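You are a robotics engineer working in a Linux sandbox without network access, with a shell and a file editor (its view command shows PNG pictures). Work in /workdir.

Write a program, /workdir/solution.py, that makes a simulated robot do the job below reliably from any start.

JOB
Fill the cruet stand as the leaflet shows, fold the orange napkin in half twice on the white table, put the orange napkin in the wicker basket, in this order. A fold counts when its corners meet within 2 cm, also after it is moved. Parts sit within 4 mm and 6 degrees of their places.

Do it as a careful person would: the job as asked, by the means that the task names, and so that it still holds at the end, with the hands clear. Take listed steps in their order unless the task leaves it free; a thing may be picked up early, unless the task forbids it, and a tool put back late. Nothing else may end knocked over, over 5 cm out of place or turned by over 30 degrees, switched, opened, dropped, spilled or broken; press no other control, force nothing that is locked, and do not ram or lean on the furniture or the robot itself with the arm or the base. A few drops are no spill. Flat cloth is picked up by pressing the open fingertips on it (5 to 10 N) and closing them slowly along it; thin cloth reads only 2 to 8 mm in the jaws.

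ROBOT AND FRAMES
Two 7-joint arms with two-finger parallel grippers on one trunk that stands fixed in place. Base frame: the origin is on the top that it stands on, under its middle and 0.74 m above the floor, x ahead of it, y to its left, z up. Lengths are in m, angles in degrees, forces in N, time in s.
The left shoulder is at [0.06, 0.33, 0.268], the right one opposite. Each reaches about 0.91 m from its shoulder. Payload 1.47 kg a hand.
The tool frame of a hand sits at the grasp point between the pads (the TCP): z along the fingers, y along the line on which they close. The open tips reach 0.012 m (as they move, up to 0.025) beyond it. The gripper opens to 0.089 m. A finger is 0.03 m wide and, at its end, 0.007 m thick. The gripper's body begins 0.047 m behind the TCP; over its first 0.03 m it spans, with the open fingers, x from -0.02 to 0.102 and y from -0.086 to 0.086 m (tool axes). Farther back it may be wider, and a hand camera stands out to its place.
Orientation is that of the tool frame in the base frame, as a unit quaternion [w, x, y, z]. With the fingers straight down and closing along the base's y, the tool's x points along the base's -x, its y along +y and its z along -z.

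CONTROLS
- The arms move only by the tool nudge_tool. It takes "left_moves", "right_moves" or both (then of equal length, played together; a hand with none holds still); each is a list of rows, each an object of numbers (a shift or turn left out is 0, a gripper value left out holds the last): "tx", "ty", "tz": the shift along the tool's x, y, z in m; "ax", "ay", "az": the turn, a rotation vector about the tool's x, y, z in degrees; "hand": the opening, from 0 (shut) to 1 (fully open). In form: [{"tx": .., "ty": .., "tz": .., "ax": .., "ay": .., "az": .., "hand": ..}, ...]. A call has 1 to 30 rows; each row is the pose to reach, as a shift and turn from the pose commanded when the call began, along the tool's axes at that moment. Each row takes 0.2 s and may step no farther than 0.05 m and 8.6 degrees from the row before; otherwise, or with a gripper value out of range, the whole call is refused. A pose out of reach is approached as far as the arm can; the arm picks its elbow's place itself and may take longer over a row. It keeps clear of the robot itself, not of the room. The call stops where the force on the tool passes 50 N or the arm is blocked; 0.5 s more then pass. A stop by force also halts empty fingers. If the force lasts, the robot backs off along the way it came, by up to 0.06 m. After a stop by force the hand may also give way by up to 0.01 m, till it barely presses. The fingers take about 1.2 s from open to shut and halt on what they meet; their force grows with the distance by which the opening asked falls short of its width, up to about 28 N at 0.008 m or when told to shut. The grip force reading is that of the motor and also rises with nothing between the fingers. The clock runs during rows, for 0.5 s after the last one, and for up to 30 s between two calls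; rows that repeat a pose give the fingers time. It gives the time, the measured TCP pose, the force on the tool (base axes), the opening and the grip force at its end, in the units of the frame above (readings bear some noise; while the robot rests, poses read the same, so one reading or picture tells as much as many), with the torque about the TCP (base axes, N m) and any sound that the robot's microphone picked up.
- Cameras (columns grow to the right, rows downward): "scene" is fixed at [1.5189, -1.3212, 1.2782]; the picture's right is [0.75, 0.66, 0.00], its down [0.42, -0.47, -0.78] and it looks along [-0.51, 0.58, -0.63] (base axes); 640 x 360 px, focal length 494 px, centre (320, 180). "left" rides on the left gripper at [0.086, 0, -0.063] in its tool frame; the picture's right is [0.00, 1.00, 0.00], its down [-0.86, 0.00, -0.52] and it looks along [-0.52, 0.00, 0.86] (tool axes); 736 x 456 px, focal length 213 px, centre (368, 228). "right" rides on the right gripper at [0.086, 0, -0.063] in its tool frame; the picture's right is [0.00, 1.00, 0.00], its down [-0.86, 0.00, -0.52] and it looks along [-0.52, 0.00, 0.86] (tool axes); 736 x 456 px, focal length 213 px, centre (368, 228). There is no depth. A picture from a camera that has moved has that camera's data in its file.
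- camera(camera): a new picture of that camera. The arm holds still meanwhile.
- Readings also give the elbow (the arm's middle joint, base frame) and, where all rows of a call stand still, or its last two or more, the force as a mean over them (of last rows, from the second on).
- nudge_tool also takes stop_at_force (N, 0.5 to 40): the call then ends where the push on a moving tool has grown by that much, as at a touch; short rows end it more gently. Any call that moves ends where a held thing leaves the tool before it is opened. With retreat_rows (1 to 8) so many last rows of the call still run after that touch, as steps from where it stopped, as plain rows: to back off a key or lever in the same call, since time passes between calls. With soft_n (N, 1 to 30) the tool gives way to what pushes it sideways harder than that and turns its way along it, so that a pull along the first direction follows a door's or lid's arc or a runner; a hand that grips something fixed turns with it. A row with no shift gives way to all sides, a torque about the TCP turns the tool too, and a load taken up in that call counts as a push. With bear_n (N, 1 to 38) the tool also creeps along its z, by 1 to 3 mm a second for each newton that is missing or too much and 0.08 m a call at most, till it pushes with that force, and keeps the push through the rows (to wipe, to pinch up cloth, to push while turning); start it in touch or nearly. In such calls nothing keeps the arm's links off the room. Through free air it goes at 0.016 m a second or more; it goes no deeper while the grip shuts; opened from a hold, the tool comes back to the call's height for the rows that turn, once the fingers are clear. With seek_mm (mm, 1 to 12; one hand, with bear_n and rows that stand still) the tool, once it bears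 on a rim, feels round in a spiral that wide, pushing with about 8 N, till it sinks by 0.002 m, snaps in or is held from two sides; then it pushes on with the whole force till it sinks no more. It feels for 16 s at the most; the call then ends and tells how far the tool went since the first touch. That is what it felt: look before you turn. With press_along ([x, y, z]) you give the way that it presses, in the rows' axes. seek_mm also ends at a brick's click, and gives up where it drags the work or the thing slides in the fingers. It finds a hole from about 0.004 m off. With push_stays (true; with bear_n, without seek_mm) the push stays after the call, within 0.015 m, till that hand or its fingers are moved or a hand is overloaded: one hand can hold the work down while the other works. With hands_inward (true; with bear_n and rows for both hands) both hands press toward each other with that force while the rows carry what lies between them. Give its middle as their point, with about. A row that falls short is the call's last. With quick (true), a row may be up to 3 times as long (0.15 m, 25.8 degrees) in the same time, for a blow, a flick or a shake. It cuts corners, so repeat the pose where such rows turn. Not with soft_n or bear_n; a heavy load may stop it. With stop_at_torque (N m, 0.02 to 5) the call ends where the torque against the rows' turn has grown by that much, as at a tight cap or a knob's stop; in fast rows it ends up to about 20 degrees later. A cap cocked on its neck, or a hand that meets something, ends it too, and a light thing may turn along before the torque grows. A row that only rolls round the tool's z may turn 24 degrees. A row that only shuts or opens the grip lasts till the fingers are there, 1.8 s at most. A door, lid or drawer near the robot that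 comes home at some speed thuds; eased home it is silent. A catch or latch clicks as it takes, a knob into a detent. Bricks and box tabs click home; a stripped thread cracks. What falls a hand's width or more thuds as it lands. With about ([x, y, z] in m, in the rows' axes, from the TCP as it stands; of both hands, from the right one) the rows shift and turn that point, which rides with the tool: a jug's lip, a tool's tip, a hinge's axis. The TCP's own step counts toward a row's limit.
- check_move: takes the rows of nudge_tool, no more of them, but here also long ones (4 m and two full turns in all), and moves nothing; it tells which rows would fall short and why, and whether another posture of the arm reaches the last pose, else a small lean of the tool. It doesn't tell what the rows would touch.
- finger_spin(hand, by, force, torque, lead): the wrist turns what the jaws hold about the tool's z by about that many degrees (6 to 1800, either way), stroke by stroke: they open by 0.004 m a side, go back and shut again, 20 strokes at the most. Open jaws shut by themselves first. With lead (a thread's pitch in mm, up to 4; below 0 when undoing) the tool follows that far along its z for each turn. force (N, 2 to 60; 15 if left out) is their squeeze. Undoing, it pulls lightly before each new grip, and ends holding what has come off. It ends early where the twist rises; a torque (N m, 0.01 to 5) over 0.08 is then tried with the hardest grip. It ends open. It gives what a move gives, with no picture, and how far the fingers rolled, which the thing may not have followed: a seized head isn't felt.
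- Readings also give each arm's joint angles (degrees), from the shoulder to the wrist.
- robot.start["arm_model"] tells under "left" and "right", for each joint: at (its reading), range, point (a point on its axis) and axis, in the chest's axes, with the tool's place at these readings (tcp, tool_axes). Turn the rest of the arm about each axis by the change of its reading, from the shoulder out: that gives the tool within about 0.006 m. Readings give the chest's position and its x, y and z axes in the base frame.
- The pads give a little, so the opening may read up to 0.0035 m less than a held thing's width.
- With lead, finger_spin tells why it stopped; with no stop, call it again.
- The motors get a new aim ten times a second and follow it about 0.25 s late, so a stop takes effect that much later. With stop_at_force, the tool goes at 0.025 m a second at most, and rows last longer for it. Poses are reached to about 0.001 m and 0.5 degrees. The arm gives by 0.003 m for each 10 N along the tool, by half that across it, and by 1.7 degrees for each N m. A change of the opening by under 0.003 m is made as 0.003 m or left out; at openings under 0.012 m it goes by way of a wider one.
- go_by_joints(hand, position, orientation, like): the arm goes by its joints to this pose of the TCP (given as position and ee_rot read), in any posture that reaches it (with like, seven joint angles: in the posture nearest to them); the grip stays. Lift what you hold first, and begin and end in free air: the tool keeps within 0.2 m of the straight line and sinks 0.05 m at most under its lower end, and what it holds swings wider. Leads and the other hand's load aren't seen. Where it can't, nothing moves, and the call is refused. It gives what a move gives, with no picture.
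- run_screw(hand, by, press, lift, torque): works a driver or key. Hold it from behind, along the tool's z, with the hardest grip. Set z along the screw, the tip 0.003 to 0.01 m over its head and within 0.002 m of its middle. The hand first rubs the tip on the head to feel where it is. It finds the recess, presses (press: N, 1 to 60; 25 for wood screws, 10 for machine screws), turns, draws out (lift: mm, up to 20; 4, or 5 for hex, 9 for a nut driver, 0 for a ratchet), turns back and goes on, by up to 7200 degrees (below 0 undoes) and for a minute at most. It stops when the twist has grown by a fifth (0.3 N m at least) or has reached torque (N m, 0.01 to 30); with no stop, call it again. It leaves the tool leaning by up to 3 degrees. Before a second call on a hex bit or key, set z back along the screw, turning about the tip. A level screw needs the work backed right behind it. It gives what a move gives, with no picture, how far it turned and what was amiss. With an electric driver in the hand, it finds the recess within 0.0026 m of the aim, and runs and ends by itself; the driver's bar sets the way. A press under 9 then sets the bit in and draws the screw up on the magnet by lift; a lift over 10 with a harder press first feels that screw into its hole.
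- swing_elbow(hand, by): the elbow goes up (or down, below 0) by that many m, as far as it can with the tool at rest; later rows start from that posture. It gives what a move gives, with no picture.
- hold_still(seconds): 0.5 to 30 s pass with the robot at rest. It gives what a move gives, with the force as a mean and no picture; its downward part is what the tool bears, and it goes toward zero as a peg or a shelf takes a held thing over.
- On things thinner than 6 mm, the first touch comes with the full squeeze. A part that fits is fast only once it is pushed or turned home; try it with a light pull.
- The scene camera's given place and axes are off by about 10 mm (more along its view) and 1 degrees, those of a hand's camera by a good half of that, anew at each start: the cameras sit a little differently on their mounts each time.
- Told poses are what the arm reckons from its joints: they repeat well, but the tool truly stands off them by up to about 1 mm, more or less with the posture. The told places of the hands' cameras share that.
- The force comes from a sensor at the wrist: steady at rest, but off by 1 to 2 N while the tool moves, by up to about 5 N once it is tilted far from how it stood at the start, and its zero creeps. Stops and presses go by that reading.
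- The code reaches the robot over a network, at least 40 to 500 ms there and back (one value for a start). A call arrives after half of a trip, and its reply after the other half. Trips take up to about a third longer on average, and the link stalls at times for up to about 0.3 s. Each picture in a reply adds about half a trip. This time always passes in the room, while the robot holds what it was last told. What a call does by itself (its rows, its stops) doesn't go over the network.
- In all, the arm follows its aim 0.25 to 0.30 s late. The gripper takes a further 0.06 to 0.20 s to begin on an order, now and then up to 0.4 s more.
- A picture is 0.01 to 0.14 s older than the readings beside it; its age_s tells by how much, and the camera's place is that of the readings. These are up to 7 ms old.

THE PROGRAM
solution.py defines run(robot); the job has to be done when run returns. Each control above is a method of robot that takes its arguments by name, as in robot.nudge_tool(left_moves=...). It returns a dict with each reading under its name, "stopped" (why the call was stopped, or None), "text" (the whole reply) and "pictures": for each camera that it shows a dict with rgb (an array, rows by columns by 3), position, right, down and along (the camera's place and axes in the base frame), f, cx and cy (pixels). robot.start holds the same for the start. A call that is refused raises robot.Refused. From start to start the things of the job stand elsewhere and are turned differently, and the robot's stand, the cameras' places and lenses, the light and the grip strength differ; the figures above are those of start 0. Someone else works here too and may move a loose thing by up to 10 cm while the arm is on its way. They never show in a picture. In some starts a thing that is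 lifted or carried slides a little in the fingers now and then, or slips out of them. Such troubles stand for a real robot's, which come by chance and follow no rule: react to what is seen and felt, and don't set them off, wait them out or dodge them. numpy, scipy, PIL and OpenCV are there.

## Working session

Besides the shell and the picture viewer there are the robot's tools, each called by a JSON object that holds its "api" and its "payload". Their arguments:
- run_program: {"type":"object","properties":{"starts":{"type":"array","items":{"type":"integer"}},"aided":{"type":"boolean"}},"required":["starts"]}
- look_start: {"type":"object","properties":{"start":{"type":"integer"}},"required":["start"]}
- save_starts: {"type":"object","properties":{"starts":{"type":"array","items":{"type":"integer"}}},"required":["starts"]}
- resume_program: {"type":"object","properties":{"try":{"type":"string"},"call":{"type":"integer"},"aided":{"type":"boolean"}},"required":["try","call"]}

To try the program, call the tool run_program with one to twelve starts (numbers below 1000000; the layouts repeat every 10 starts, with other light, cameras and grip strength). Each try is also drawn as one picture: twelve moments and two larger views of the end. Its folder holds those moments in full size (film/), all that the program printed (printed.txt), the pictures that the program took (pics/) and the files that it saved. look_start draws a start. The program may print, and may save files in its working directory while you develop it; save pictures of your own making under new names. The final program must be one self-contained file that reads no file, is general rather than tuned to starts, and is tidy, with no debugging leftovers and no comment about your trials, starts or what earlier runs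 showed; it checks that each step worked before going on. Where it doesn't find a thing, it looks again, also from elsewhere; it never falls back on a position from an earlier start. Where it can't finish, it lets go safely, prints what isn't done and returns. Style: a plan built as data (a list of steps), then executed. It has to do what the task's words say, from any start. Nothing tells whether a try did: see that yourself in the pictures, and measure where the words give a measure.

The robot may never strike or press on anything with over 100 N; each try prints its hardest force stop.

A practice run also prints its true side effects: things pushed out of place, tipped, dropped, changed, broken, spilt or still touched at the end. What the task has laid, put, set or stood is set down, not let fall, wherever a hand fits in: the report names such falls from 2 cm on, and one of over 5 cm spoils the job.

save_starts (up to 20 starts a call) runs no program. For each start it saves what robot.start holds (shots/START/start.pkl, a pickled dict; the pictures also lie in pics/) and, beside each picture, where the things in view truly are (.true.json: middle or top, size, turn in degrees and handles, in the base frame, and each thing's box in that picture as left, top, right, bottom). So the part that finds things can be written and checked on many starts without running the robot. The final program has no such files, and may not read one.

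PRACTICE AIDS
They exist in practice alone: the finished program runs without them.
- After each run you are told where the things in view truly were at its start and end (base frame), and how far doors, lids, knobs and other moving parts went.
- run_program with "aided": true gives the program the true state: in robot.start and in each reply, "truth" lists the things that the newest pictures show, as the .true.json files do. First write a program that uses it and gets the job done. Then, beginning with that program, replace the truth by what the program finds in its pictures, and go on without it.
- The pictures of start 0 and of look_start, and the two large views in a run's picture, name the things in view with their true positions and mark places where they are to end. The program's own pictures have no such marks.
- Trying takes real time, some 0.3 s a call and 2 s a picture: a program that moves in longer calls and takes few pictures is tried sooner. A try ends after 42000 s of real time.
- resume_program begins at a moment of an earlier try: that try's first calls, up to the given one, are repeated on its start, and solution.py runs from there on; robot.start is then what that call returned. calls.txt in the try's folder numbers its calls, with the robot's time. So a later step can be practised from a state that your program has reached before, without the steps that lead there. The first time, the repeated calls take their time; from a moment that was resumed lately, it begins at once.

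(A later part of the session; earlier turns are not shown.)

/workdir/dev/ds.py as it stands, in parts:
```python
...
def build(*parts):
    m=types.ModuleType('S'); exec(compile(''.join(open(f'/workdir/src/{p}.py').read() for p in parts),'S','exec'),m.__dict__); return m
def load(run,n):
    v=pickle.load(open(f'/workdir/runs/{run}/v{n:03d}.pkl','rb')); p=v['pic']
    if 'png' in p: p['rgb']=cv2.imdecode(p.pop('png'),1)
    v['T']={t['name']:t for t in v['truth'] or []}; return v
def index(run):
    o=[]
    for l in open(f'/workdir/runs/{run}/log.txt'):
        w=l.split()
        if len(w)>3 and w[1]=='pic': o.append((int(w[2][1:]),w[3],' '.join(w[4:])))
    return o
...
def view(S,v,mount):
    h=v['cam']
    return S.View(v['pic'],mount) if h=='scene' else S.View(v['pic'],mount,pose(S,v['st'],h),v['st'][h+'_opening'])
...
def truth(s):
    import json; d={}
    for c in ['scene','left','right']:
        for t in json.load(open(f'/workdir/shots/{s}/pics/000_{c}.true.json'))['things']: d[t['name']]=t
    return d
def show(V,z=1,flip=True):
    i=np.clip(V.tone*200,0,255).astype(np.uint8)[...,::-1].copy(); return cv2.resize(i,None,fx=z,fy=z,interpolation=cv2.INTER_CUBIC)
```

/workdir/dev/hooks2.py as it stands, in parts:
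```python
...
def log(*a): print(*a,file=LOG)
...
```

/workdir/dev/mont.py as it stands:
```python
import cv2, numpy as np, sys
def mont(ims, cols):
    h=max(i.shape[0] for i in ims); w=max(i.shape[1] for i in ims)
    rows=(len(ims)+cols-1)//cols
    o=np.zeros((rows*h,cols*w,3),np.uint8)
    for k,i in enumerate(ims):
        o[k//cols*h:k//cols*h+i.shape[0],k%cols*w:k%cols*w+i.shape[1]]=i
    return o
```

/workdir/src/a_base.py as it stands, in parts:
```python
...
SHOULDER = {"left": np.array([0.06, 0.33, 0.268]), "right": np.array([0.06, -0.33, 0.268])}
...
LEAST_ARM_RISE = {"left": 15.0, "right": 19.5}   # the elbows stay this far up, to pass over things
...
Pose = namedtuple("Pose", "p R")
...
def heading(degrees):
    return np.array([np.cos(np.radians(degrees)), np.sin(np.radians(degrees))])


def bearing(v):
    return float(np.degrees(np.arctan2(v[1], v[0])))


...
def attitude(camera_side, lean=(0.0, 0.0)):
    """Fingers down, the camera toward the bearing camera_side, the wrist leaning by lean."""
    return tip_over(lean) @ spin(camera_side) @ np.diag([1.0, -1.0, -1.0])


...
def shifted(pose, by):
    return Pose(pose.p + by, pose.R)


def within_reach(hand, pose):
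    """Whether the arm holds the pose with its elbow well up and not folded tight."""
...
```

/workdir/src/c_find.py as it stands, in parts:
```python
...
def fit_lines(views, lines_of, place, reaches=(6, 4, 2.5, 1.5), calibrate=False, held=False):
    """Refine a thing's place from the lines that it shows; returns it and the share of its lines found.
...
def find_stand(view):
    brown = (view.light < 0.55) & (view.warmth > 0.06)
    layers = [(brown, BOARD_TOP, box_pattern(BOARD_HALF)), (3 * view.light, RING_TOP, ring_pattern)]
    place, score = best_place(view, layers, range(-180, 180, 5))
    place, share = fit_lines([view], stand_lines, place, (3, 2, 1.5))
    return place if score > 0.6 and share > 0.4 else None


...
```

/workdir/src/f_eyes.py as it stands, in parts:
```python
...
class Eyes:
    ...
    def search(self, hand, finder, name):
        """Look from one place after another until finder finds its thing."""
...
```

```bash
cd /workdir; grep -B3 -A12 "TROUBLE _carry" runs/029_start7/log.txt | sed 's/put_in_stand:green.//; s/ J\[.*\]//' | cut -c1-170; echo; grep -B4 "TROUBLE _pick" runs/029_start2/log.txt | cut -c1-260; grep -c pepper runs/029_start8/log.txt; grep "pepper/_pick" runs/029_start8/log.txt | sed 's/put_in_stand:pepper.//; s/ M\[[^]]*\]//' | head -8 | cut -c1-250
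```

```text
49 94.2 _pick   R5 [0.7444, -0.3275, 0.1602] F[0.2, 0.2, -0.8] M[-0.01, 0.01, -0.01] o0.0176 g1.8  
## pick green sauce bottle (2,5) 0.003999991567901619
50 94.9 _carry   R12 [0.7417, -0.3248, 0.1611] F[-0.1, 0.1, -0.3] M[-0.01, -0.02, 0.0] o0.0 g19.8 stopped in row 1 (right hand): the held thing left the tool; the command
## TROUBLE _carry stopped in row 1 (right hand): the held thing left the tool; the commanded pose is now the measured one
## green carry: stopped in row 1 (right hand): the held thing left the tool; the commanded pose is now the measured one
51 96.5   R1 [0.7415, -0.325, 0.1608] F[0.2, 0.2, -0.2] M[-0.02, 0.01, 0.0] o0.0464 g0.1  
52 97.5 rise   R2 [0.7417, -0.3244, 0.1842] F[-0.2, 0.5, 0.2] M[-0.06, -0.05, -0.01] o0.0464 g0.1  
53 98.7 _pick/rise   R2 [0.7414, -0.3247, 0.2045] F[-0.2, 0.3, 0.1] M[-0.03, -0.04, 0.0] o0.0464 g0.2  
54 101.0 _pick/glide   R8 [0.7414, -0.3252, 0.2044] F[0.2, 0.4, 0.2] M[-0.05, 0.02, 0.0] o0.0464 g0.1  
55 102.0 _pick   R1 [0.7416, -0.3253, 0.1808] F[-0.1, 0.3, -0.4] M[-0.04, -0.01, -0.01] o0.0464 g0.0  
56 pic v015 right _pick
57 105.5 _pick  {'stop_at_force': 5} R7 [0.7443, -0.3332, 0.1192] F[0.1, 0.3, 0.1] M[-0.04, 0.01, 0.0] o0.0464 g0.1  
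58 pic v016 right _pick
59 106.7 _pick   R1 [0.7445, -0.333, 0.12] F[-0.2, 0.0, -0.1] M[0.0, -0.04, 0.0] o0.0464 g0.0  
60 108.3 _pick   R1 [0.7443, -0.333, 0.1196] F[0.2, 0.2, -0.2] M[-0.05, 0.02, 0.0] o0.0212 g25.0  
61 110.0 _pick   R5 [0.7443, -0.3323, 0.1598] F[0.1, -0.1, -2.6] M[0.01, 0.0, -0.01] o0.0212 g25.5  

97 172.9 put_in_stand:pepper/_pick/glide   R8 [0.7453, -0.5092, 0.207] F[0.3, -0.2, 0.2] M[0.0, 0.05, -0.01] o0.0581 g0.0 J[-18.5, 49.5, 8.4, 49.4, -6.9, 75.3, 2.6]  
98 174.5 put_in_stand:pepper/_pick   R3 [0.7463, -0.511, 0.1262] F[-0.2, 0.0, 0.1] M[0.02, -0.02, 0.0] o0.0581 g0.0 J[-18.3, 57.3, 7.8, 47.7, -6.6, 73.4, 2.3]  
99 pic v025 right put_in_stand:pepper/_pick
100 176.8 put_in_stand:pepper/_pick  {'stop_at_force': 5} R8 [0.7475, -0.512, 0.1089] F[0.3, 0.0, -0.1] M[-0.01, 0.07, 0.0] o0.0581 g0.1 J[-18.1, 57.8, 7.4, 49.7, -6.9, 70.5, 2.6] stopped in row 4 (right hand): the arm was blocked (upper arm on something outsi
## TROUBLE _pick stopped in row 4 (right hand): the arm was blocked (upper arm on something outside); the commanded pose is now the measured one
44
94 181.6 _pick/rise   R4 [0.5117, -0.327, 0.2049] F[0.2, 0.0, -0.2] o0.0459 g0.0 J[-20.9, -2.5, 20.9, 123.7, 1.5, 58.1, 0.5]  
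95 184.0 _pick/glide   R8 [0.7824, -0.4972, 0.2094] F[-0.2, 0.7, -0.3] o0.0581 g0.2 J[-18.5, 50.2, 11.3, 50.7, -9.6, 65.9, 3.8]  
96 185.7 _pick   R3 [0.784, -0.4988, 0.1208] F[-0.3, 0.7, -0.9] o0.0581 g0.0 J[-18.4, 55.4, 10.3, 55.3, -10.0, 58.1, 4.1]  
97 pic v025 right _pick
98 188.0 _pick/rise   R4 [0.7828, -0.4985, 0.2099] F[-0.3, 0.8, -0.9] o0.0581 g0.1 J[-18.0, 50.0, 10.4, 50.8, -9.2, 65.6, 3.5]  
99 190.6 _pick/glide   R8 [0.8036, -0.5067, 0.2089] F[-0.3, 0.7, -0.4] o0.0581 g0.1 J[-18.7, 50.2, 10.4, 53.2, -9.2, 57.4, 3.3]  
100 192.0 _pick   R3 [0.807, -0.5065, 0.1238] F[-0.3, 1.1, -0.7] o0.0581 g0.0 J[-19.7, 54.3, 11.4, 60.4, -12.5, 46.2, 5.9]  
101 pic v026 right _pick
```

```bash
cd /workdir; python - <<'E'
import sys,re; sys.path.insert(0,'dev')
from ds import *
S=build('a_base')
for s in (0,1,2,3,4,5,6,8,9,12):
    best=[]
    for l in open(f'runs/029_start{s}/log.txt'):
        m=re.search(r' R\d+ (\[.*?\]).* J(\[.*?\])',l)
        if m: J=eval(m[2]); best.append((J[1],J[0],J[2],l.split()[2][:26],m[1]))
    L=truth(s)['cruet leaflet'] if 'cruet leaflet' in truth(s) else {}
    print(s,L.get('centre'),L.get('yaw'),max(best))
for s in range(10):
    T=truth(s); o=[]
    for n,K in (('green sauce bottle',S.BOTTLE),('table pepper shaker',S.SHAKER),('toothpick holder',S.CUP)):
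        foot=np.r_[T[n]['centre'][:2],.004]; r=[]
        for rise in (19.5,25,28,31):
            S.LEAST_ARM_RISE['right']=rise; side=S.bearing(foot-S.SHOULDER['right'])
            for lean in range(0,50,2):
                R=S.attitude(side,-lean*S.heading(side)); p=S.Pose(foot+S.UP*K.grasp-S.PAD*R[:,2],R)
                if S.within_reach('right',p) and S.within_reach('right',S.shifted(p,S.UP*.06)): break
            r.append(lean)
        o.append(r)
    print(s,o)
E
grep -A14 "^61 110" runs/029_start7/log.txt | sed 's/put_in_stand:green.//; s/ J\[.*\]//' | cut -c1-150; grep "^## .*Trouble\|^## TROUBLE" runs/029_start13/log.txt
```

```text
0 [0.229, -0.368, 0.133] 86.0 (58.7, -3.1, -9.7, 'put_in_stand:pepper/_pick', '[0.7668, -0.4321, 0.063]')
1 [0.27, -0.297, 0.133] 90.0 (60.9, -7.4, 12.9, 'put_in_stand:pepper/_pick', '[0.785, -0.3423, 0.0617]')
2 [0.239, -0.46, 0.133] 93.0 (57.8, -18.1, 7.4, 'put_in_stand:pepper/_pick', '[0.7475, -0.512, 0.1089]')
3 None None (60.0, 4.7, 3.7, 'put_in_stand:pepper/_pick', '[0.7648, -0.2507, 0.0625]')
4 [0.252, -0.215, 0.133] 87.0 (60.7, 77.5, -2.1, 'fold_once/take/pinch/_leve', '[0.2265, 0.3449, 0.0224]')
5 [0.249, -0.325, 0.133] 100.0 (54.0, -6.1, 2.6, 'put_in_stand:pepper/_pick', '[0.7412, -0.3857, 0.0612]')
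6 [0.254, -0.394, 0.133] 90.0 (60.1, -12.1, 8.0, 'put_in_stand:pepper/_pick', '[0.7542, -0.4306, 0.0619]')
8 [0.269, -0.472, 0.133] 95.0 (60.3, -17.4, 8.1, 'put_in_stand:pepper/_pick', '[0.787, -0.5, 0.0625]')
9 [0.261, -0.465, 0.133] 93.0 (59.8, -14.6, 1.4, 'put_in_stand:pepper/_pick', '[0.778, -0.5069, 0.062]')
12 [0.239, -0.46, 0.133] 93.0 (57.9, -12.1, -5.1, 'put_in_stand:pepper/_pick', '[0.7485, -0.5104, 0.0627]')
0 [[4, 4, 6, 8], [4, 8, 10, 14], [0, 0, 0, 0]]
1 [[6, 6, 8, 10], [6, 10, 14, 18], [0, 0, 0, 0]]
2 [[0, 0, 0, 0], [2, 8, 10, 14], [0, 0, 0, 0]]
3 [[6, 6, 6, 10], [2, 6, 10, 14], [0, 0, 0, 0]]
4 [[0, 0, 0, 2], [0, 4, 6, 10], [0, 0, 0, 0]]
5 [[0, 0, 0, 2], [0, 0, 2, 6], [0, 0, 0, 0]]
6 [[0, 0, 2, 4], [0, 4, 8, 10], [0, 0, 0, 0]]
7 [[0, 0, 0, 2], [2, 6, 10, 12], [0, 0, 0, 0]]
8 [[6, 6, 6, 10], [12, 18, 22, 30], [0, 0, 4, 6]]
9 [[4, 4, 6, 8], [10, 16, 20, 26], [0, 0, 2, 4]]
61 110.0 _pick   R5 [0.7443, -0.3323, 0.1598] F[0.1, -0.1, -2.6] M[0.01, 0.0, -0.01] o0.0212 g25.5  
## pick green sauce bottle (1,-1) 0.004005230994775067
62 113.0 _carry   R12 [0.5222, -0.1452, 0.1609] F[0.8, 0.2, -2.0] M[-0.03, 0.13, -0.01] o0.0212 g25.2  
63 pic v017 right _carry
## stand (0,0) -0.3 held (-1,0) 0
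64 114.9 _seat   R4 [0.4619, -0.1436, 0.1597] F[0.5, 0.2, -2.0] M[-0.02, 0.07, 0.0] o0.0212 g24.1  
65 115.8 _seat   R1 [0.4616, -0.144, 0.1559] F[0.2, 0.1, -1.8] M[-0.01, 0.02, 0.0] o0.0212 g25.5  
66 117.4 _seat  {'stop_at_force': 3} R4 [0.4618, -0.1442, 0.14] F[0.3, 0.2, -2.0] M[-0.02, 0.03, 0.0] o0.0212 g25.0 stopped in row 3 (right hand): the
67 118.8 _seat  {'bear_n': 3, 'push_stays': True} R4 [0.4623, -0.1443, 0.14] F[0.1, 0.2, 2.6] M[0.0, 0.04, 0.0] o0.0212 g24.6  
68 119.8 _seat   R1 [0.4615, -0.144, 0.1441] F[0.2, 0.1, -1.9] M[-0.01, 0.02, 0.0] o0.0212 g25.4  
69 120.9 _seat   R2 [0.4632, -0.1456, 0.1551] F[-0.3, 0.8, -2.4] M[0.08, 0.08, 0.0] o0.0212 g25.1  
70 122.6 _seat  {'stop_at_force': 3} R4 [0.4639, -0.1447, 0.1403] F[0.1, -0.1, -1.8] M[0.03, 0.01, 0.0] o0.0212 g25.0 stopped in row 3 (right hand): t
71 124.0 _seat  {'bear_n': 3, 'push_stays': True} R4 [0.4639, -0.1449, 0.1402] F[0.3, 0.6, 2.2] M[0.06, -0.09, 0.01] o0.0212 g25.2  
72 125.0 _seat   R1 [0.4636, -0.1447, 0.1442] F[0.2, 0.2, -2.0] M[-0.03, 0.01, 0.0] o0.0212 g25.1  
73 126.0 _seat   R2 [0.4619, -0.1446, 0.1552] F[0.0, 0.0, -2.2] M[0.0, -0.05, 0.01] o0.0212 g24.8  
## TROUBLE calibrate the left camera does not show the stand's rings clearly
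```

```bash
cd /workdir; python - <<'E'
import sys,re; sys.path.insert(0,'dev')
from ds import *
S=build('a_base','b_view','c_find')
ims=[]
run='029_start13'; I=index(run); m=np.zeros(6); vs=[load(run,n) for n,c,t in I if c=='left' and '_calibrate' in t][:3]; V=[view(S,v,m) for v in vs]
p=S.find_stand(V[1]); print(p); p,sh=S.fit_lines(V,S.stand_lines,p,(8,6,4,2.5,1.5,1.5),calibrate=True); print(p,sh,m,[S.fit_lines([v],S.stand_lines,p,(1.5,))[1] for v in V])
ims+=[show(v) for v in V]
for run,key in (('029_start8','pepper/_pick'),('029_start1','pepper/_carry'),('029_start7','green/_pick')):
    n=[n for n,c,t in index(run) if key in t]; v=load(run,n[2] if 'green' in key else n[0]); ims.append(show(view(S,v,v['mount'])))
cv2.imwrite('view/a.png',cv2.resize(mont(ims,3),None,fx=.8,fy=.8,interpolation=cv2.INTER_AREA))
E
```

```text
NoneTraceback (most recent call last):
  File "<stdin>", line 6, in <module>
  File "S", line 464, in fit_lines
TypeError: 'NoneType' object is not subscriptable
```

View /workdir/view/a.png

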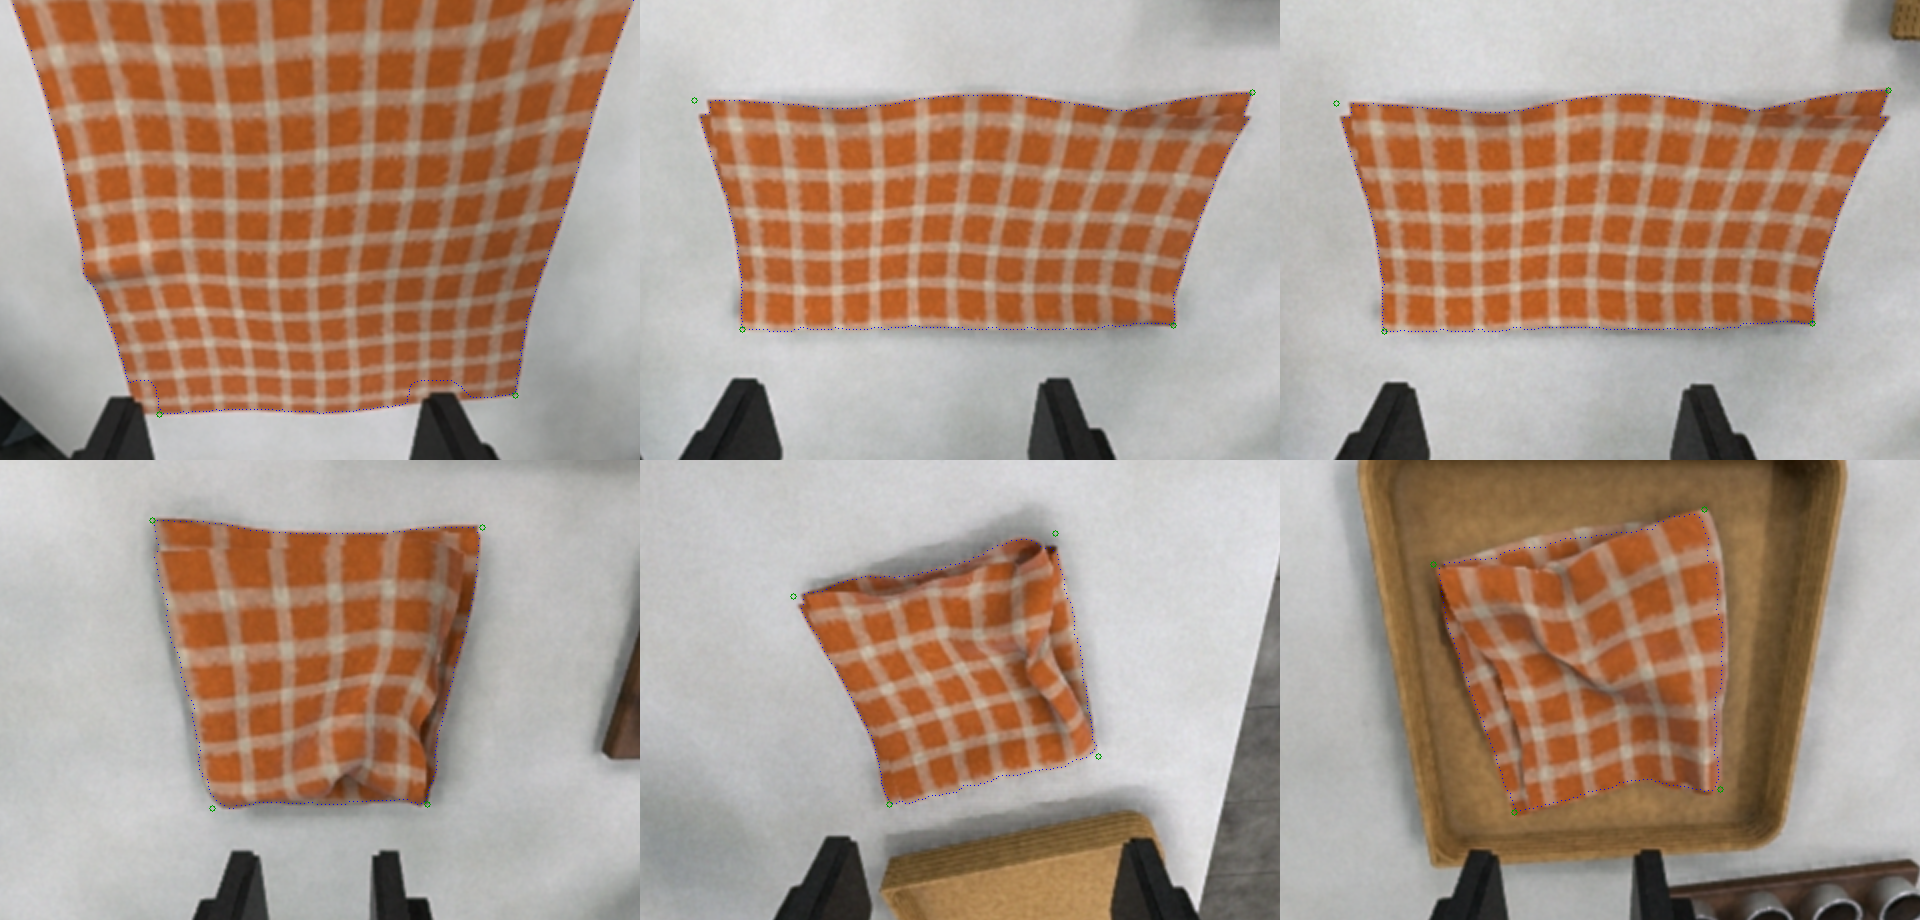

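```bash
cd /workdir; cat src/a_base.py src/b_view.py src/c_find.py
```

```text
import itertools
from collections import namedtuple

import cv2
import numpy as np
from scipy import ndimage
from scipy.optimize import least_squares
from scipy.spatial import KDTree
from scipy.spatial.transform import Rotation

# ------------------------------------------------------------------ the robot

HANDS = ("left", "right")
SHOULDER = {"left": np.array([0.06, 0.33, 0.268]), "right": np.array([0.06, -0.33, 0.268])}
FULL_OPENING, FINGER_WIDTH, FINGER_END = 0.089, 0.03, 0.007
TIP = 0.025                  # how far nearly shut fingertips reach beyond the TCP
WRIST_BACK, WRIST_SIDE = 0.247, 0.076
UPPER_ARM, FOREARM = 0.2977, 0.3511
LEAST_ARM_RISE = {"left": 15.0, "right": 19.5}   # the elbows stay this far up, to pass over things
UP = np.array([0.0, 0.0, 1.0])
MOUNT_SPREAD = np.array([0.005] * 3 + [0.008] * 3)   # how far a hand camera may sit off its told place

Pose = namedtuple("Pose", "p R")


class Trouble(Exception):
    """A step did not work out."""


class Slipped(Trouble):
    """A held thing left the fingers."""


def heading(degrees):
    return np.array([np.cos(np.radians(degrees)), np.sin(np.radians(degrees))])


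def bearing(v):
    return float(np.degrees(np.arctan2(v[1], v[0])))


def wrap(degrees):
    return (degrees + 180.0) % 360.0 - 180.0


def unit(v):
    return v / (np.linalg.norm(v, axis=-1, keepdims=True) + 1e-12)


def spin(degrees):
    return Rotation.from_euler("z", degrees, degrees=True).as_matrix()


def tip_over(lean):
    """The turn that tips the vertical toward the level vector lean (its length in degrees)."""
    return Rotation.from_rotvec([-lean[1], lean[0], 0.0], degrees=True).as_matrix()


def attitude(camera_side, lean=(0.0, 0.0)):
    """Fingers down, the camera toward the bearing camera_side, the wrist leaning by lean."""
    return tip_over(lean) @ spin(camera_side) @ np.diag([1.0, -1.0, -1.0])


def lean_of(axis):
    """The lean of an upward axis, as tip_over takes it."""
    return unit(axis[:2]) * np.degrees(np.arccos(np.clip(axis[2], -1, 1)))


def side_and_lean(R):
    lean = lean_of(-R[:, 2])
    return bearing(tip_over(lean).T @ R[:, 0]), lean


def at_tip(point, R):
    return Pose(np.asarray(point, float) - TIP * R[:, 2], R)


def tip_of(pose):
    return pose.p + TIP * pose.R[:, 2]


def shifted(pose, by):
    return Pose(pose.p + by, pose.R)


def within_reach(hand, pose):
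    """Whether the arm holds the pose with its elbow well up and not folded tight."""
    z = pose.R[:, 2]
    flange = pose.p - WRIST_BACK * z - SHOULDER[hand]
    wrist = flange - WRIST_SIDE * unit(flange - (flange @ z) * z)
    d = np.linalg.norm(wrist)
    if not 0.17 < d < 0.635:
        return False
    bend = np.arccos((UPPER_ARM ** 2 + d ** 2 - FOREARM ** 2) / (2 * UPPER_ARM * d))
    return np.degrees(bend + np.arcsin(wrist[2] / d)) >= LEAST_ARM_RISE[hand]


def reaching(hand, tip, side, lean=(0.0, 0.0), pitch_only=False):
    """The pose with the fingertips at tip, leaning no more beyond lean than the arm needs.

    With pitch_only the line between the fingertips keeps its slope.
    """
    tip = np.asarray(tip, float)
    home = (SHOULDER[hand] - tip)[:2]
    far = np.linalg.norm(home) > 0.45
    way = unit(home) * (1 if far else -1)
    if pitch_only:
        way = heading(side) * np.sign(heading(side) @ way if far else heading(side)[1] * SHOULDER[hand][1])
    for more in range(0, 46, 2):
        pose = at_tip(tip, attitude(side, lean + way * more))
        room = np.linalg.norm((pose.p - WRIST_BACK * pose.R[:, 2] - SHOULDER[hand])[:2])
        if within_reach(hand, pose) and room > (0.245 if tip[2] < 0.2 else 0.2):
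            return shifted(pose, UP * FINGER_WIDTH / 2 * abs(pose.R[2, 0]))
    raise Trouble(f"the {hand} hand cannot reach {tip.round(2)}")


def between(a, b, count):
    turn = Rotation.from_matrix(a.R.T @ b.R).as_rotvec()
    return [Pose(a.p + (b.p - a.p) * k / count,
                 a.R @ Rotation.from_rotvec(turn * k / count).as_matrix())
            for k in range(1, count + 1)]


def rows_needed(a, b, step):
    angle = np.degrees(Rotation.from_matrix(a.R.T @ b.R).magnitude())
    return max(1, int(np.ceil(max(np.linalg.norm(b.p - a.p) / step, angle / 8.0))))


class Arms:
    """The robot's controls, in terms of poses in the base frame."""

    def __init__(self, robot):
        self.robot = robot
        self.state = dict(robot.start)

    def call(self, control, **arguments):
        try:
            reply = getattr(self.robot, control)(**arguments)
        except self.robot.Refused as refusal:
            raise Trouble(f"{control} was refused: {refusal}")
        self.state.update(reply)
        return reply

    def pose(self, hand):
        w, x, y, z = self.state[hand + "_ee_rot"]
        return Pose(np.array(self.state[hand + "_position"], float),
                    Rotation.from_quat([x, y, z, w]).as_matrix())

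    def opening(self, hand):
        return self.state[hand + "_opening"]

    def wrench(self, hand):
        return np.array([self.state[hand + "_wrist_force"], self.state[hand + "_torque"]], float)

    def _row(self, hand, goal, opening):
        now = self.pose(hand)
        shift = now.R.T @ (goal.p - now.p)
        turn = Rotation.from_matrix(now.R.T @ goal.R).as_rotvec(degrees=True)
        row = dict(zip(("tx", "ty", "tz", "ax", "ay", "az"), map(float, (*shift, *turn))))
        if opening is not None:
            row["hand"] = min(1.0, opening / FULL_OPENING)
        return row

    def follow(self, waypoints, step=0.04, opening=None, **options):
        """Lead the hands together through waypoints, each a dict of hand: Pose.

        Returns whether a touch that was asked for (stop_at_force) ended the move.
        """
        last = {hand: self.pose(hand) for hand in waypoints[0]}
        path = []
        for waypoint in waypoints:
            count = max(rows_needed(last[h], waypoint[h], step) for h in last)
            legs = {h: between(last[h], waypoint[h], count) for h in last}
            path += [{h: legs[h][k] for h in last} for k in range(count)]
            last = waypoint
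        for part in np.array_split(np.arange(len(path)), -(-len(path) // 20)):
            moves = {h + "_moves": [self._row(h, path[k][h], opening) for k in part] for h in last}
            stopped = self.call("nudge_tool", **moves, **options)["stopped"]
            if stopped and "left the tool" in stopped:
                raise Slipped(stopped)
            if stopped and "as was asked" in stopped:
                return True
            if stopped:
                raise Trouble(stopped)
        for hand, goal in last.items():
            if np.linalg.norm(self.pose(hand).p - goal.p) > 0.015:
                raise Trouble(f"the {hand} hand fell short of its goal")
        return False

    def move(self, hand, *poses, **options):
        return self.follow([{hand: pose} for pose in poses], **options)

    def arc(self, hand, goal, count=8):
        """Poses from here to goal that turn the hand the way round that its wrist joint allows."""
        now = self.pose(hand)
        (side0, lean0), (side1, lean1) = side_and_lean(now.R), side_and_lean(goal.R)
        out0, out1 = (bearing(pose.p - SHOULDER[hand]) for pose in (now, goal))
        joint = self.state[hand + "_joint angles"][6] * (1 if hand == "left" else -1)
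        rough = wrap(side1 - out1) - joint + out1 - out0
        turn = rough + wrap(side1 - side0 - rough)
        return [Pose(now.p + (goal.p - now.p) * t, attitude(side0 + turn * t, lean0 + (lean1 - lean0) * t))
                for t in np.arange(1, count + 1) / count]

    def glide(self, goals, opening=None):
        """Take the hands through free air to their goals, a dict of hand: Pose."""
        arcs = {hand: self.arc(hand, goal) for hand, goal in goals.items()}
        self.release([dict(zip(arcs, poses)) for poses in zip(*arcs.values())], step=0.045, opening=opening)
        for hand in goals:
            self.raise_elbow(hand)

    def release(self, waypoints, **options):
        """Follow waypoints with hands that are meant to hold nothing."""
        try:
            self.follow(waypoints, **options)
        except Slipped:
            self.follow(waypoints[-1:], **options)

    def rise(self, hand, height, opening=None):
        """Bring the fingertips straight up to at least this height."""
        now = self.pose(hand)
        tip = tip_of(now)
        if tip[2] < height - 0.005:
            top = shifted(now, UP * (height - tip[2]))
            if not within_reach(hand, top):
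                top = reaching(hand, tip_of(top), *side_and_lean(now.R))
            first = shifted(now, UP * min(0.05, height - tip[2]))
            self.release([{hand: first}, {hand: top}], step=0.025, opening=opening)

    def grip(self, hands, opening):
        row = {"hand": min(1.0, opening / FULL_OPENING)}
        self.call("nudge_tool", **{hand + "_moves": [row] for hand in hands})

    def raise_elbow(self, hand):
        """Swing the elbow back up if it has wandered to one side."""
        elbow = np.array(self.state[hand + "_elbow"]) - SHOULDER[hand]
        pose = self.pose(hand)
        out = unit((pose.p - WRIST_BACK * pose.R[:, 2] - SHOULDER[hand])[:2])
        if abs(out[0] * elbow[1] - out[1] * elbow[0]) > 0.25 * abs(elbow[2]):
            self.call("swing_elbow", hand=hand, by=0.15)


# ------------------------------------------------------------------ the things

# A kind's outline lists (height, radius); hoops are its level edges: height, radius and the angle round
# from the front to which they show; paint is the span of heights that bears its colour.
Kind = namedtuple("Kind", "outline hoops paint radius height grasp grasp_width")
BOTTLE = Kind(((0.01, 0.0225), (0.062, 0.0225), (0.086, 0.0095), (0.1, 0.0092)),
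              ((0.1, 0.0105, 80), (0.108, 0.0105, 130)), (0.035, 0.08), 0.0225, 0.128, 0.102, 0.021)
SHAKER = Kind(((0.015, 0.016), (0.059, 0.016)), ((0.051, 0.016, 75), (0.0595, 0.016, 140)),
              (0.024, 0.046), 0.016, 0.066, 0.045, 0.032)
CUP = Kind(((0.01, 0.016), (0.043, 0.016)), ((0.043, 0.016, 125),), (0.02, 0.04), 0.016, 0.066, 0.039, 0.032)
Cruet = namedtuple("Cruet", "name kind tint ring")
PAD = 0.013                  # the grasp height of a cruet lies this far beyond the TCP

# The stand in its own frame: x from the handle toward the small rings.
BOARD_HALF, BOARD_TOP, RING_TOP = np.array([0.0678, 0.1097]), 0.012, 0.0317
RINGS = ([(-0.0236, 0.072 * k, 0.0252) for k in (-1, 0, 1)]
         + [(0.0424, 0.056 * k, 0.0187) for k in (-1.5, -0.5, 0.5, 1.5)])
HANDLE = np.array([(-0.063, y, z) for y, z in ((-0.036, 0.012), (-0.036, 0.143), (-0.03, 0.155), (-0.018, 0.16),
                                               (0.018, 0.16), (0.03, 0.155), (0.036, 0.143), (0.036, 0.012))])

# What the leaflet shows, in its order; a tint is lightness, redness and yellowness.
LEAFLET = [Cruet("oil bottle", BOTTLE, (0.33, 0.08, 0.31), 0),
           Cruet("green sauce bottle", BOTTLE, (0.28, -0.14, 0.27), 1),
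           Cruet("vinegar bottle", BOTTLE, (0.22, 0.26, 0.07), 2),
           Cruet("salt shaker", SHAKER, (0.48, 0.02, 0.0), 3),
           Cruet("pepper shaker", SHAKER, (0.15, 0.12, 0.08), 4),
           Cruet("paprika shaker", SHAKER, (0.28, 0.33, 0.13), 5),
           Cruet("toothpick holder", CUP, (0.27, -0.03, -0.2), 6)]
TRAY_FLOOR = 0.004
TRAVEL_HEIGHT = 0.18         # fingertips this high pass over the stand and the bottles
BASKET_HALF, BASKET_RIM = np.array([0.12, 0.12]), 0.038
NAPKIN_HALF = 0.1715
WORK_AREA = (0.2, 0.86, -0.72, 0.78)


# ------------------------------------------------------------------ pictures

def finger_reach(opening):
    """How far the fingertips reach beyond the TCP at this opening."""
    return TIP - 0.055 * (1 - np.sqrt(1 - (max(0.0, opening - 0.018) / 0.11) ** 2))


class View:
    """A picture with its camera, balanced so that the white table reads 1 in each colour."""

    def __init__(self, picture, mount, hand=None, opening=0.0):
        self.told = np.array(picture["position"]), np.stack([picture[k] for k in ("right", "down", "along")], 1)
        self.mount = mount
        self.focal, self.middle = picture["f"], np.array([picture["cx"], picture["cy"]]) - 0.5
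        rgb = picture["rgb"].astype(np.float32)
        self.clear = np.ones(rgb.shape[:2], np.float32)
        if hand is not None:
            self._hide_gripper(hand, opening)
        samples = self.read(rgb, self.project(plane_grid(WORK_AREA, 0.01)))[self.sees(plane_grid(WORK_AREA, 0.01))]
        samples = samples if len(samples) > 200 else rgb[::8, ::8].reshape(-1, 3)
        order = np.argsort(samples.min(1))
        self.tone = cv2.GaussianBlur(rgb / np.median(samples[order[-len(order) // 3:]], 0), (0, 0), 0.6)
        self.light, self.redness, self.yellowness = tints(self.tone)
        self.warmth = self.redness + self.yellowness
        self._slopes = {}

    def _hide_gripper(self, hand, opening):
        gap, end = opening / 2, finger_reach(opening)
        levels = [(end + 0.002, gap - 0.001, gap + 0.009, 0.014), (end - 0.035, gap - 0.001, gap + 0.02, 0.018),
                  (-0.04, gap / 2, 0.045 + 0.38 * opening, 0.021), (-0.075, 0.0, 0.06 + 0.38 * opening, 0.021)]
        for side, pair in itertools.product((-1, 1), zip(levels, levels[1:])):
            corners = [(x, side * y, z) for z, *span, half in pair for y in span for x in (-half, half)]
            pixels = self.project(hand.p + np.array(corners) @ hand.R.T)
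            cv2.fillConvexPoly(self.clear, cv2.convexHull(np.round(pixels).astype(np.int32)), 0)
        self.clear[int(self.middle[1] + 0.63 * self.focal):] = 0

    def camera(self, mount=None):
        """The camera's true place and axes; mount is its shift and turn from the told ones."""
        mount = self.mount if mount is None else mount
        position, axes = self.told
        return position + axes @ mount[:3], axes @ Rotation.from_rotvec(mount[3:]).as_matrix()

    def project(self, points, mount=None):
        position, axes = self.camera(mount)
        local = (points - position) @ axes
        return local[..., :2] / np.maximum(local[..., 2:], 1e-3) * self.focal + self.middle

    @staticmethod
    def read(image, pixels):
        flat = pixels.reshape(-1, 2).astype(np.float32)
        padded = np.vstack([flat, np.zeros((-len(flat) % 1024, 2), np.float32)]).reshape(-1, 1024, 2)
        values = cv2.remap(image, np.clip(padded, -9, 9999), None, cv2.INTER_LINEAR)
        return values.reshape(-1, *image.shape[2:])[:len(flat)].reshape(*pixels.shape[:-1], *image.shape[2:])

    def sees(self, points):
        return self.read(self.clear, self.project(points)) > 0.99

    def at(self, image, points):
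        return self.read(image.astype(np.float32), self.project(points))

    def contrast(self, pixels, normals, blur):
        """How strong an edge runs through the pixels across the normals, from 0 to 1."""
        if blur not in self._slopes:
            smooth = cv2.GaussianBlur(np.log(self.tone + 0.08), (0, 0), blur)
            self._slopes[blur] = [np.gradient(smooth, axis=axis) * (blur + 0.6) for axis in (1, 0)]
        across, down = (self.read(slope, pixels) for slope in self._slopes[blur])
        step = np.linalg.norm(across * normals[..., :1] + down * normals[..., 1:], axis=-1)
        drift = np.linalg.norm(across * normals[..., 1:] - down * normals[..., :1], axis=-1)
        return np.maximum(step - 0.7 * drift, 0) / (step + 0.2)


def plane_grid(area, step, z=0.0):
    """Points of a level grid over area (x from, x to, y from, y to): rows along y, columns along x."""
    x, y = np.meshgrid(np.arange(area[0], area[1], step), np.arange(area[2], area[3], step))
    return np.stack([x, y, np.full_like(x, z)], -1)


def around(centre, reach):
    return centre[0] - reach, centre[0] + reach, centre[1] - reach, centre[1] + reach


def placed(points, place):
    """Points of a thing's own frame in the base frame; place is its x, y and turn."""
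    return points @ spin(place[2]).T + [place[0], place[1], 0.0]


def tints(colour):
    """Lightness, and how much redder than green and greener than blue a colour is."""
    total = colour.sum(-1) + 0.03
    return total / 3, (colour[..., 0] - colour[..., 1]) / total, (colour[..., 1] - colour[..., 2]) / total


def image_normals(view, points, ahead):
    pixels = view.project(points)
    along = unit(view.project(ahead) - pixels)
    return pixels, np.stack([-along[..., 1], along[..., 0]], -1)


# ------------------------------------------------------------------ finding the stand, the basket and the table

def box_distance(points, half):
    """How far points lie outside (above 0) or inside (below 0) an upright rectangle about the origin."""
    beyond = np.abs(points[..., :2]) - half
    return np.linalg.norm(np.maximum(beyond, 0), axis=-1) + np.minimum(beyond.max(-1), 0)


def balanced(inside, outside):
    return (inside / inside.sum() - outside / outside.sum()).astype(np.float32)


def box_pattern(half):
    def pattern(points):
        distance = box_distance(points, half)
        return balanced(distance < 0, (distance > 0.005) & (distance < 0.03))
    return pattern


def ring_pattern(points):
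    off = np.min([np.abs(np.hypot(points[..., 0] - x, points[..., 1] - y) - r) for x, y, r in RINGS], 0)
    return balanced(off < 0.003, (off > 0.004) & (off < 0.01))


def best_place(view, layers, turns, step=0.003):
    """The place where patterns fit best, and how well; layers are (image, height, pattern)."""
    plans = []
    for image, height, _ in layers:
        grid = plane_grid(WORK_AREA, step, height)
        plans.append(view.at(image, grid) * view.sees(grid))
    near = plane_grid(around((0, 0), 55.5 * step), step) + [step / 2, step / 2, 0]
    best = -np.inf, None
    for turn in turns:
        score = sum(cv2.filter2D(plan, -1, pattern(near @ spin(turn)), borderType=cv2.BORDER_CONSTANT)
                    for plan, (_, _, pattern) in zip(plans, layers))
        spot = np.unravel_index(score.argmax(), score.shape)
        if score[spot] > best[0]:
            best = score[spot], np.array([*grid[spot][:2], turn])
    return best[1], best[0]


def box_outline(half, top, eye, corner):
    """Points on the outline of a low box as seen from eye, and points just ahead of them."""
    points, ahead = [], []
    for out in map(heading, (0, 90, 180, 270)):
        along = np.array([-out[1], out[0]])
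        width, length = abs(out @ half), abs(along @ half) - corner
        side = out * width + np.outer(np.linspace(-length, length, 20), along)
        points.append(np.c_[side, np.full(20, 0.0 if eye[:2] @ out > width else top)])
        ahead.append(points[-1] + [*along * 1e-3, 0])
    return np.vstack(points), np.vstack(ahead)


def stand_lines(view, eye):
    turns = np.linspace(0, 2 * np.pi, 28, endpoint=False)
    rings = [np.array([(x + r * np.cos(t), y + r * np.sin(t), RING_TOP) for x, y, r in RINGS for t in turns + lead])
             for lead in (0, 0.01)]
    return [(*rings, view.light, 0.003), (*box_outline(BOARD_HALF, BOARD_TOP, eye, 0.008), -view.light, 0.0)]


def basket_lines(view, eye):
    return [(*box_outline(BASKET_HALF, BASKET_RIM, eye, 0.03), view.warmth - 0.3 * view.light, 0.0)]


def trace(view, points, ahead, image, ridge, reach):
    """Find lines near where the points show: bright ridges that wide, or else steps down to the outside.

    Returns the points whose line was found, its pixels and its normals.
    """
    pixels, normals = image_normals(view, points, ahead)
    offsets = np.arange(-reach, reach + 0.01, 0.25)
    spots = pixels[:, None] + offsets[:, None] * normals[:, None]
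    width = max(1.2, ridge * view.focal / np.linalg.norm(points.mean(0) - view.camera()[0])) if ridge else 0.8
    inner, middle, outer = (view.read(image, spots + k * width * normals[:, None]) for k in (-1, 0, 1))
    strength = middle - 0.75 * np.maximum(inner, outer) - 0.25 * np.minimum(inner, outer) if ridge else inner - outer
    best = strength.argmax(1)
    found = (strength.max(1) > 0.05) & (best > 0) & (best < len(offsets) - 1) & view.sees(points)
    return found, spots[np.arange(len(best)), best], normals


def fit_lines(views, lines_of, place, reaches=(6, 4, 2.5, 1.5), calibrate=False, held=False):
    """Refine a thing's place from the lines that it shows; returns it and the share of its lines found.

    With calibrate, the views' common camera mount is refined too; with held, only that.
    """
    mount = views[0].mount
    for reach in reaches:
        traced, shares = [], []
        for view in views:
            eye = (view.camera()[0] - [*place[:2], 0]) @ spin(place[2])
            for points, ahead, image, ridge in lines_of(view, eye):
                found, pixels, normals = trace(view, placed(points, place), placed(ahead, place), image, ridge, reach)
                traced.append((view, points[found], pixels[found], normals[found]))
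                shares.append(found)

        def misses(change):
            errors = [((view.project(placed(points, place + change[:3]), view.mount + change[3:])
                        - pixels) * normals).sum(1) for view, points, pixels, normals in traced]
            steady = change[:3] / [1e-3, 1e-3, 0.5] * (30 if held else 0.02)
            plausible = (mount + change[3:]) / MOUNT_SPREAD * 0.5 if calibrate else change[3:] * 1e6
            return np.concatenate([*errors, steady, plausible])

        change = least_squares(misses, np.zeros(9), loss=outlier_loss(9), f_scale=0.4,
                               x_scale=[1e-3, 1e-3, 0.5] + [1e-3] * 6, max_nfev=12).x
        place = place + change[:3]
        if calibrate:
            mount += change[3:]
    return place, np.concatenate(shares).mean()


def outlier_loss(plain):
    """A loss that forgives outliers, except among the last plain errors."""
    def loss(squares):
        root = np.sqrt(1 + squares)
        values = np.array([2 * (root - 1), 1 / root, -0.5 / root ** 3])
        values[:, -plain:] = squares[-plain:], np.ones(plain), np.zeros(plain)
        return values
    return loss


def find_stand(view):
    brown = (view.light < 0.55) & (view.warmth > 0.06)
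    layers = [(brown, BOARD_TOP, box_pattern(BOARD_HALF)), (3 * view.light, RING_TOP, ring_pattern)]
    place, score = best_place(view, layers, range(-180, 180, 5))
    place, share = fit_lines([view], stand_lines, place, (3, 2, 1.5))
    return place if score > 0.6 and share > 0.4 else None


def find_basket(view):
    tan = (view.light > 0.15) & (view.warmth > 0.12) & (view.yellowness > 0.8 * view.redness)
    place, score = best_place(view, [(tan, BASKET_RIM / 2, box_pattern(BASKET_HALF))], range(-45, 45, 5))
    place, share = fit_lines([view], basket_lines, place)
    return place if score > 0.55 and share > 0.4 else None
```

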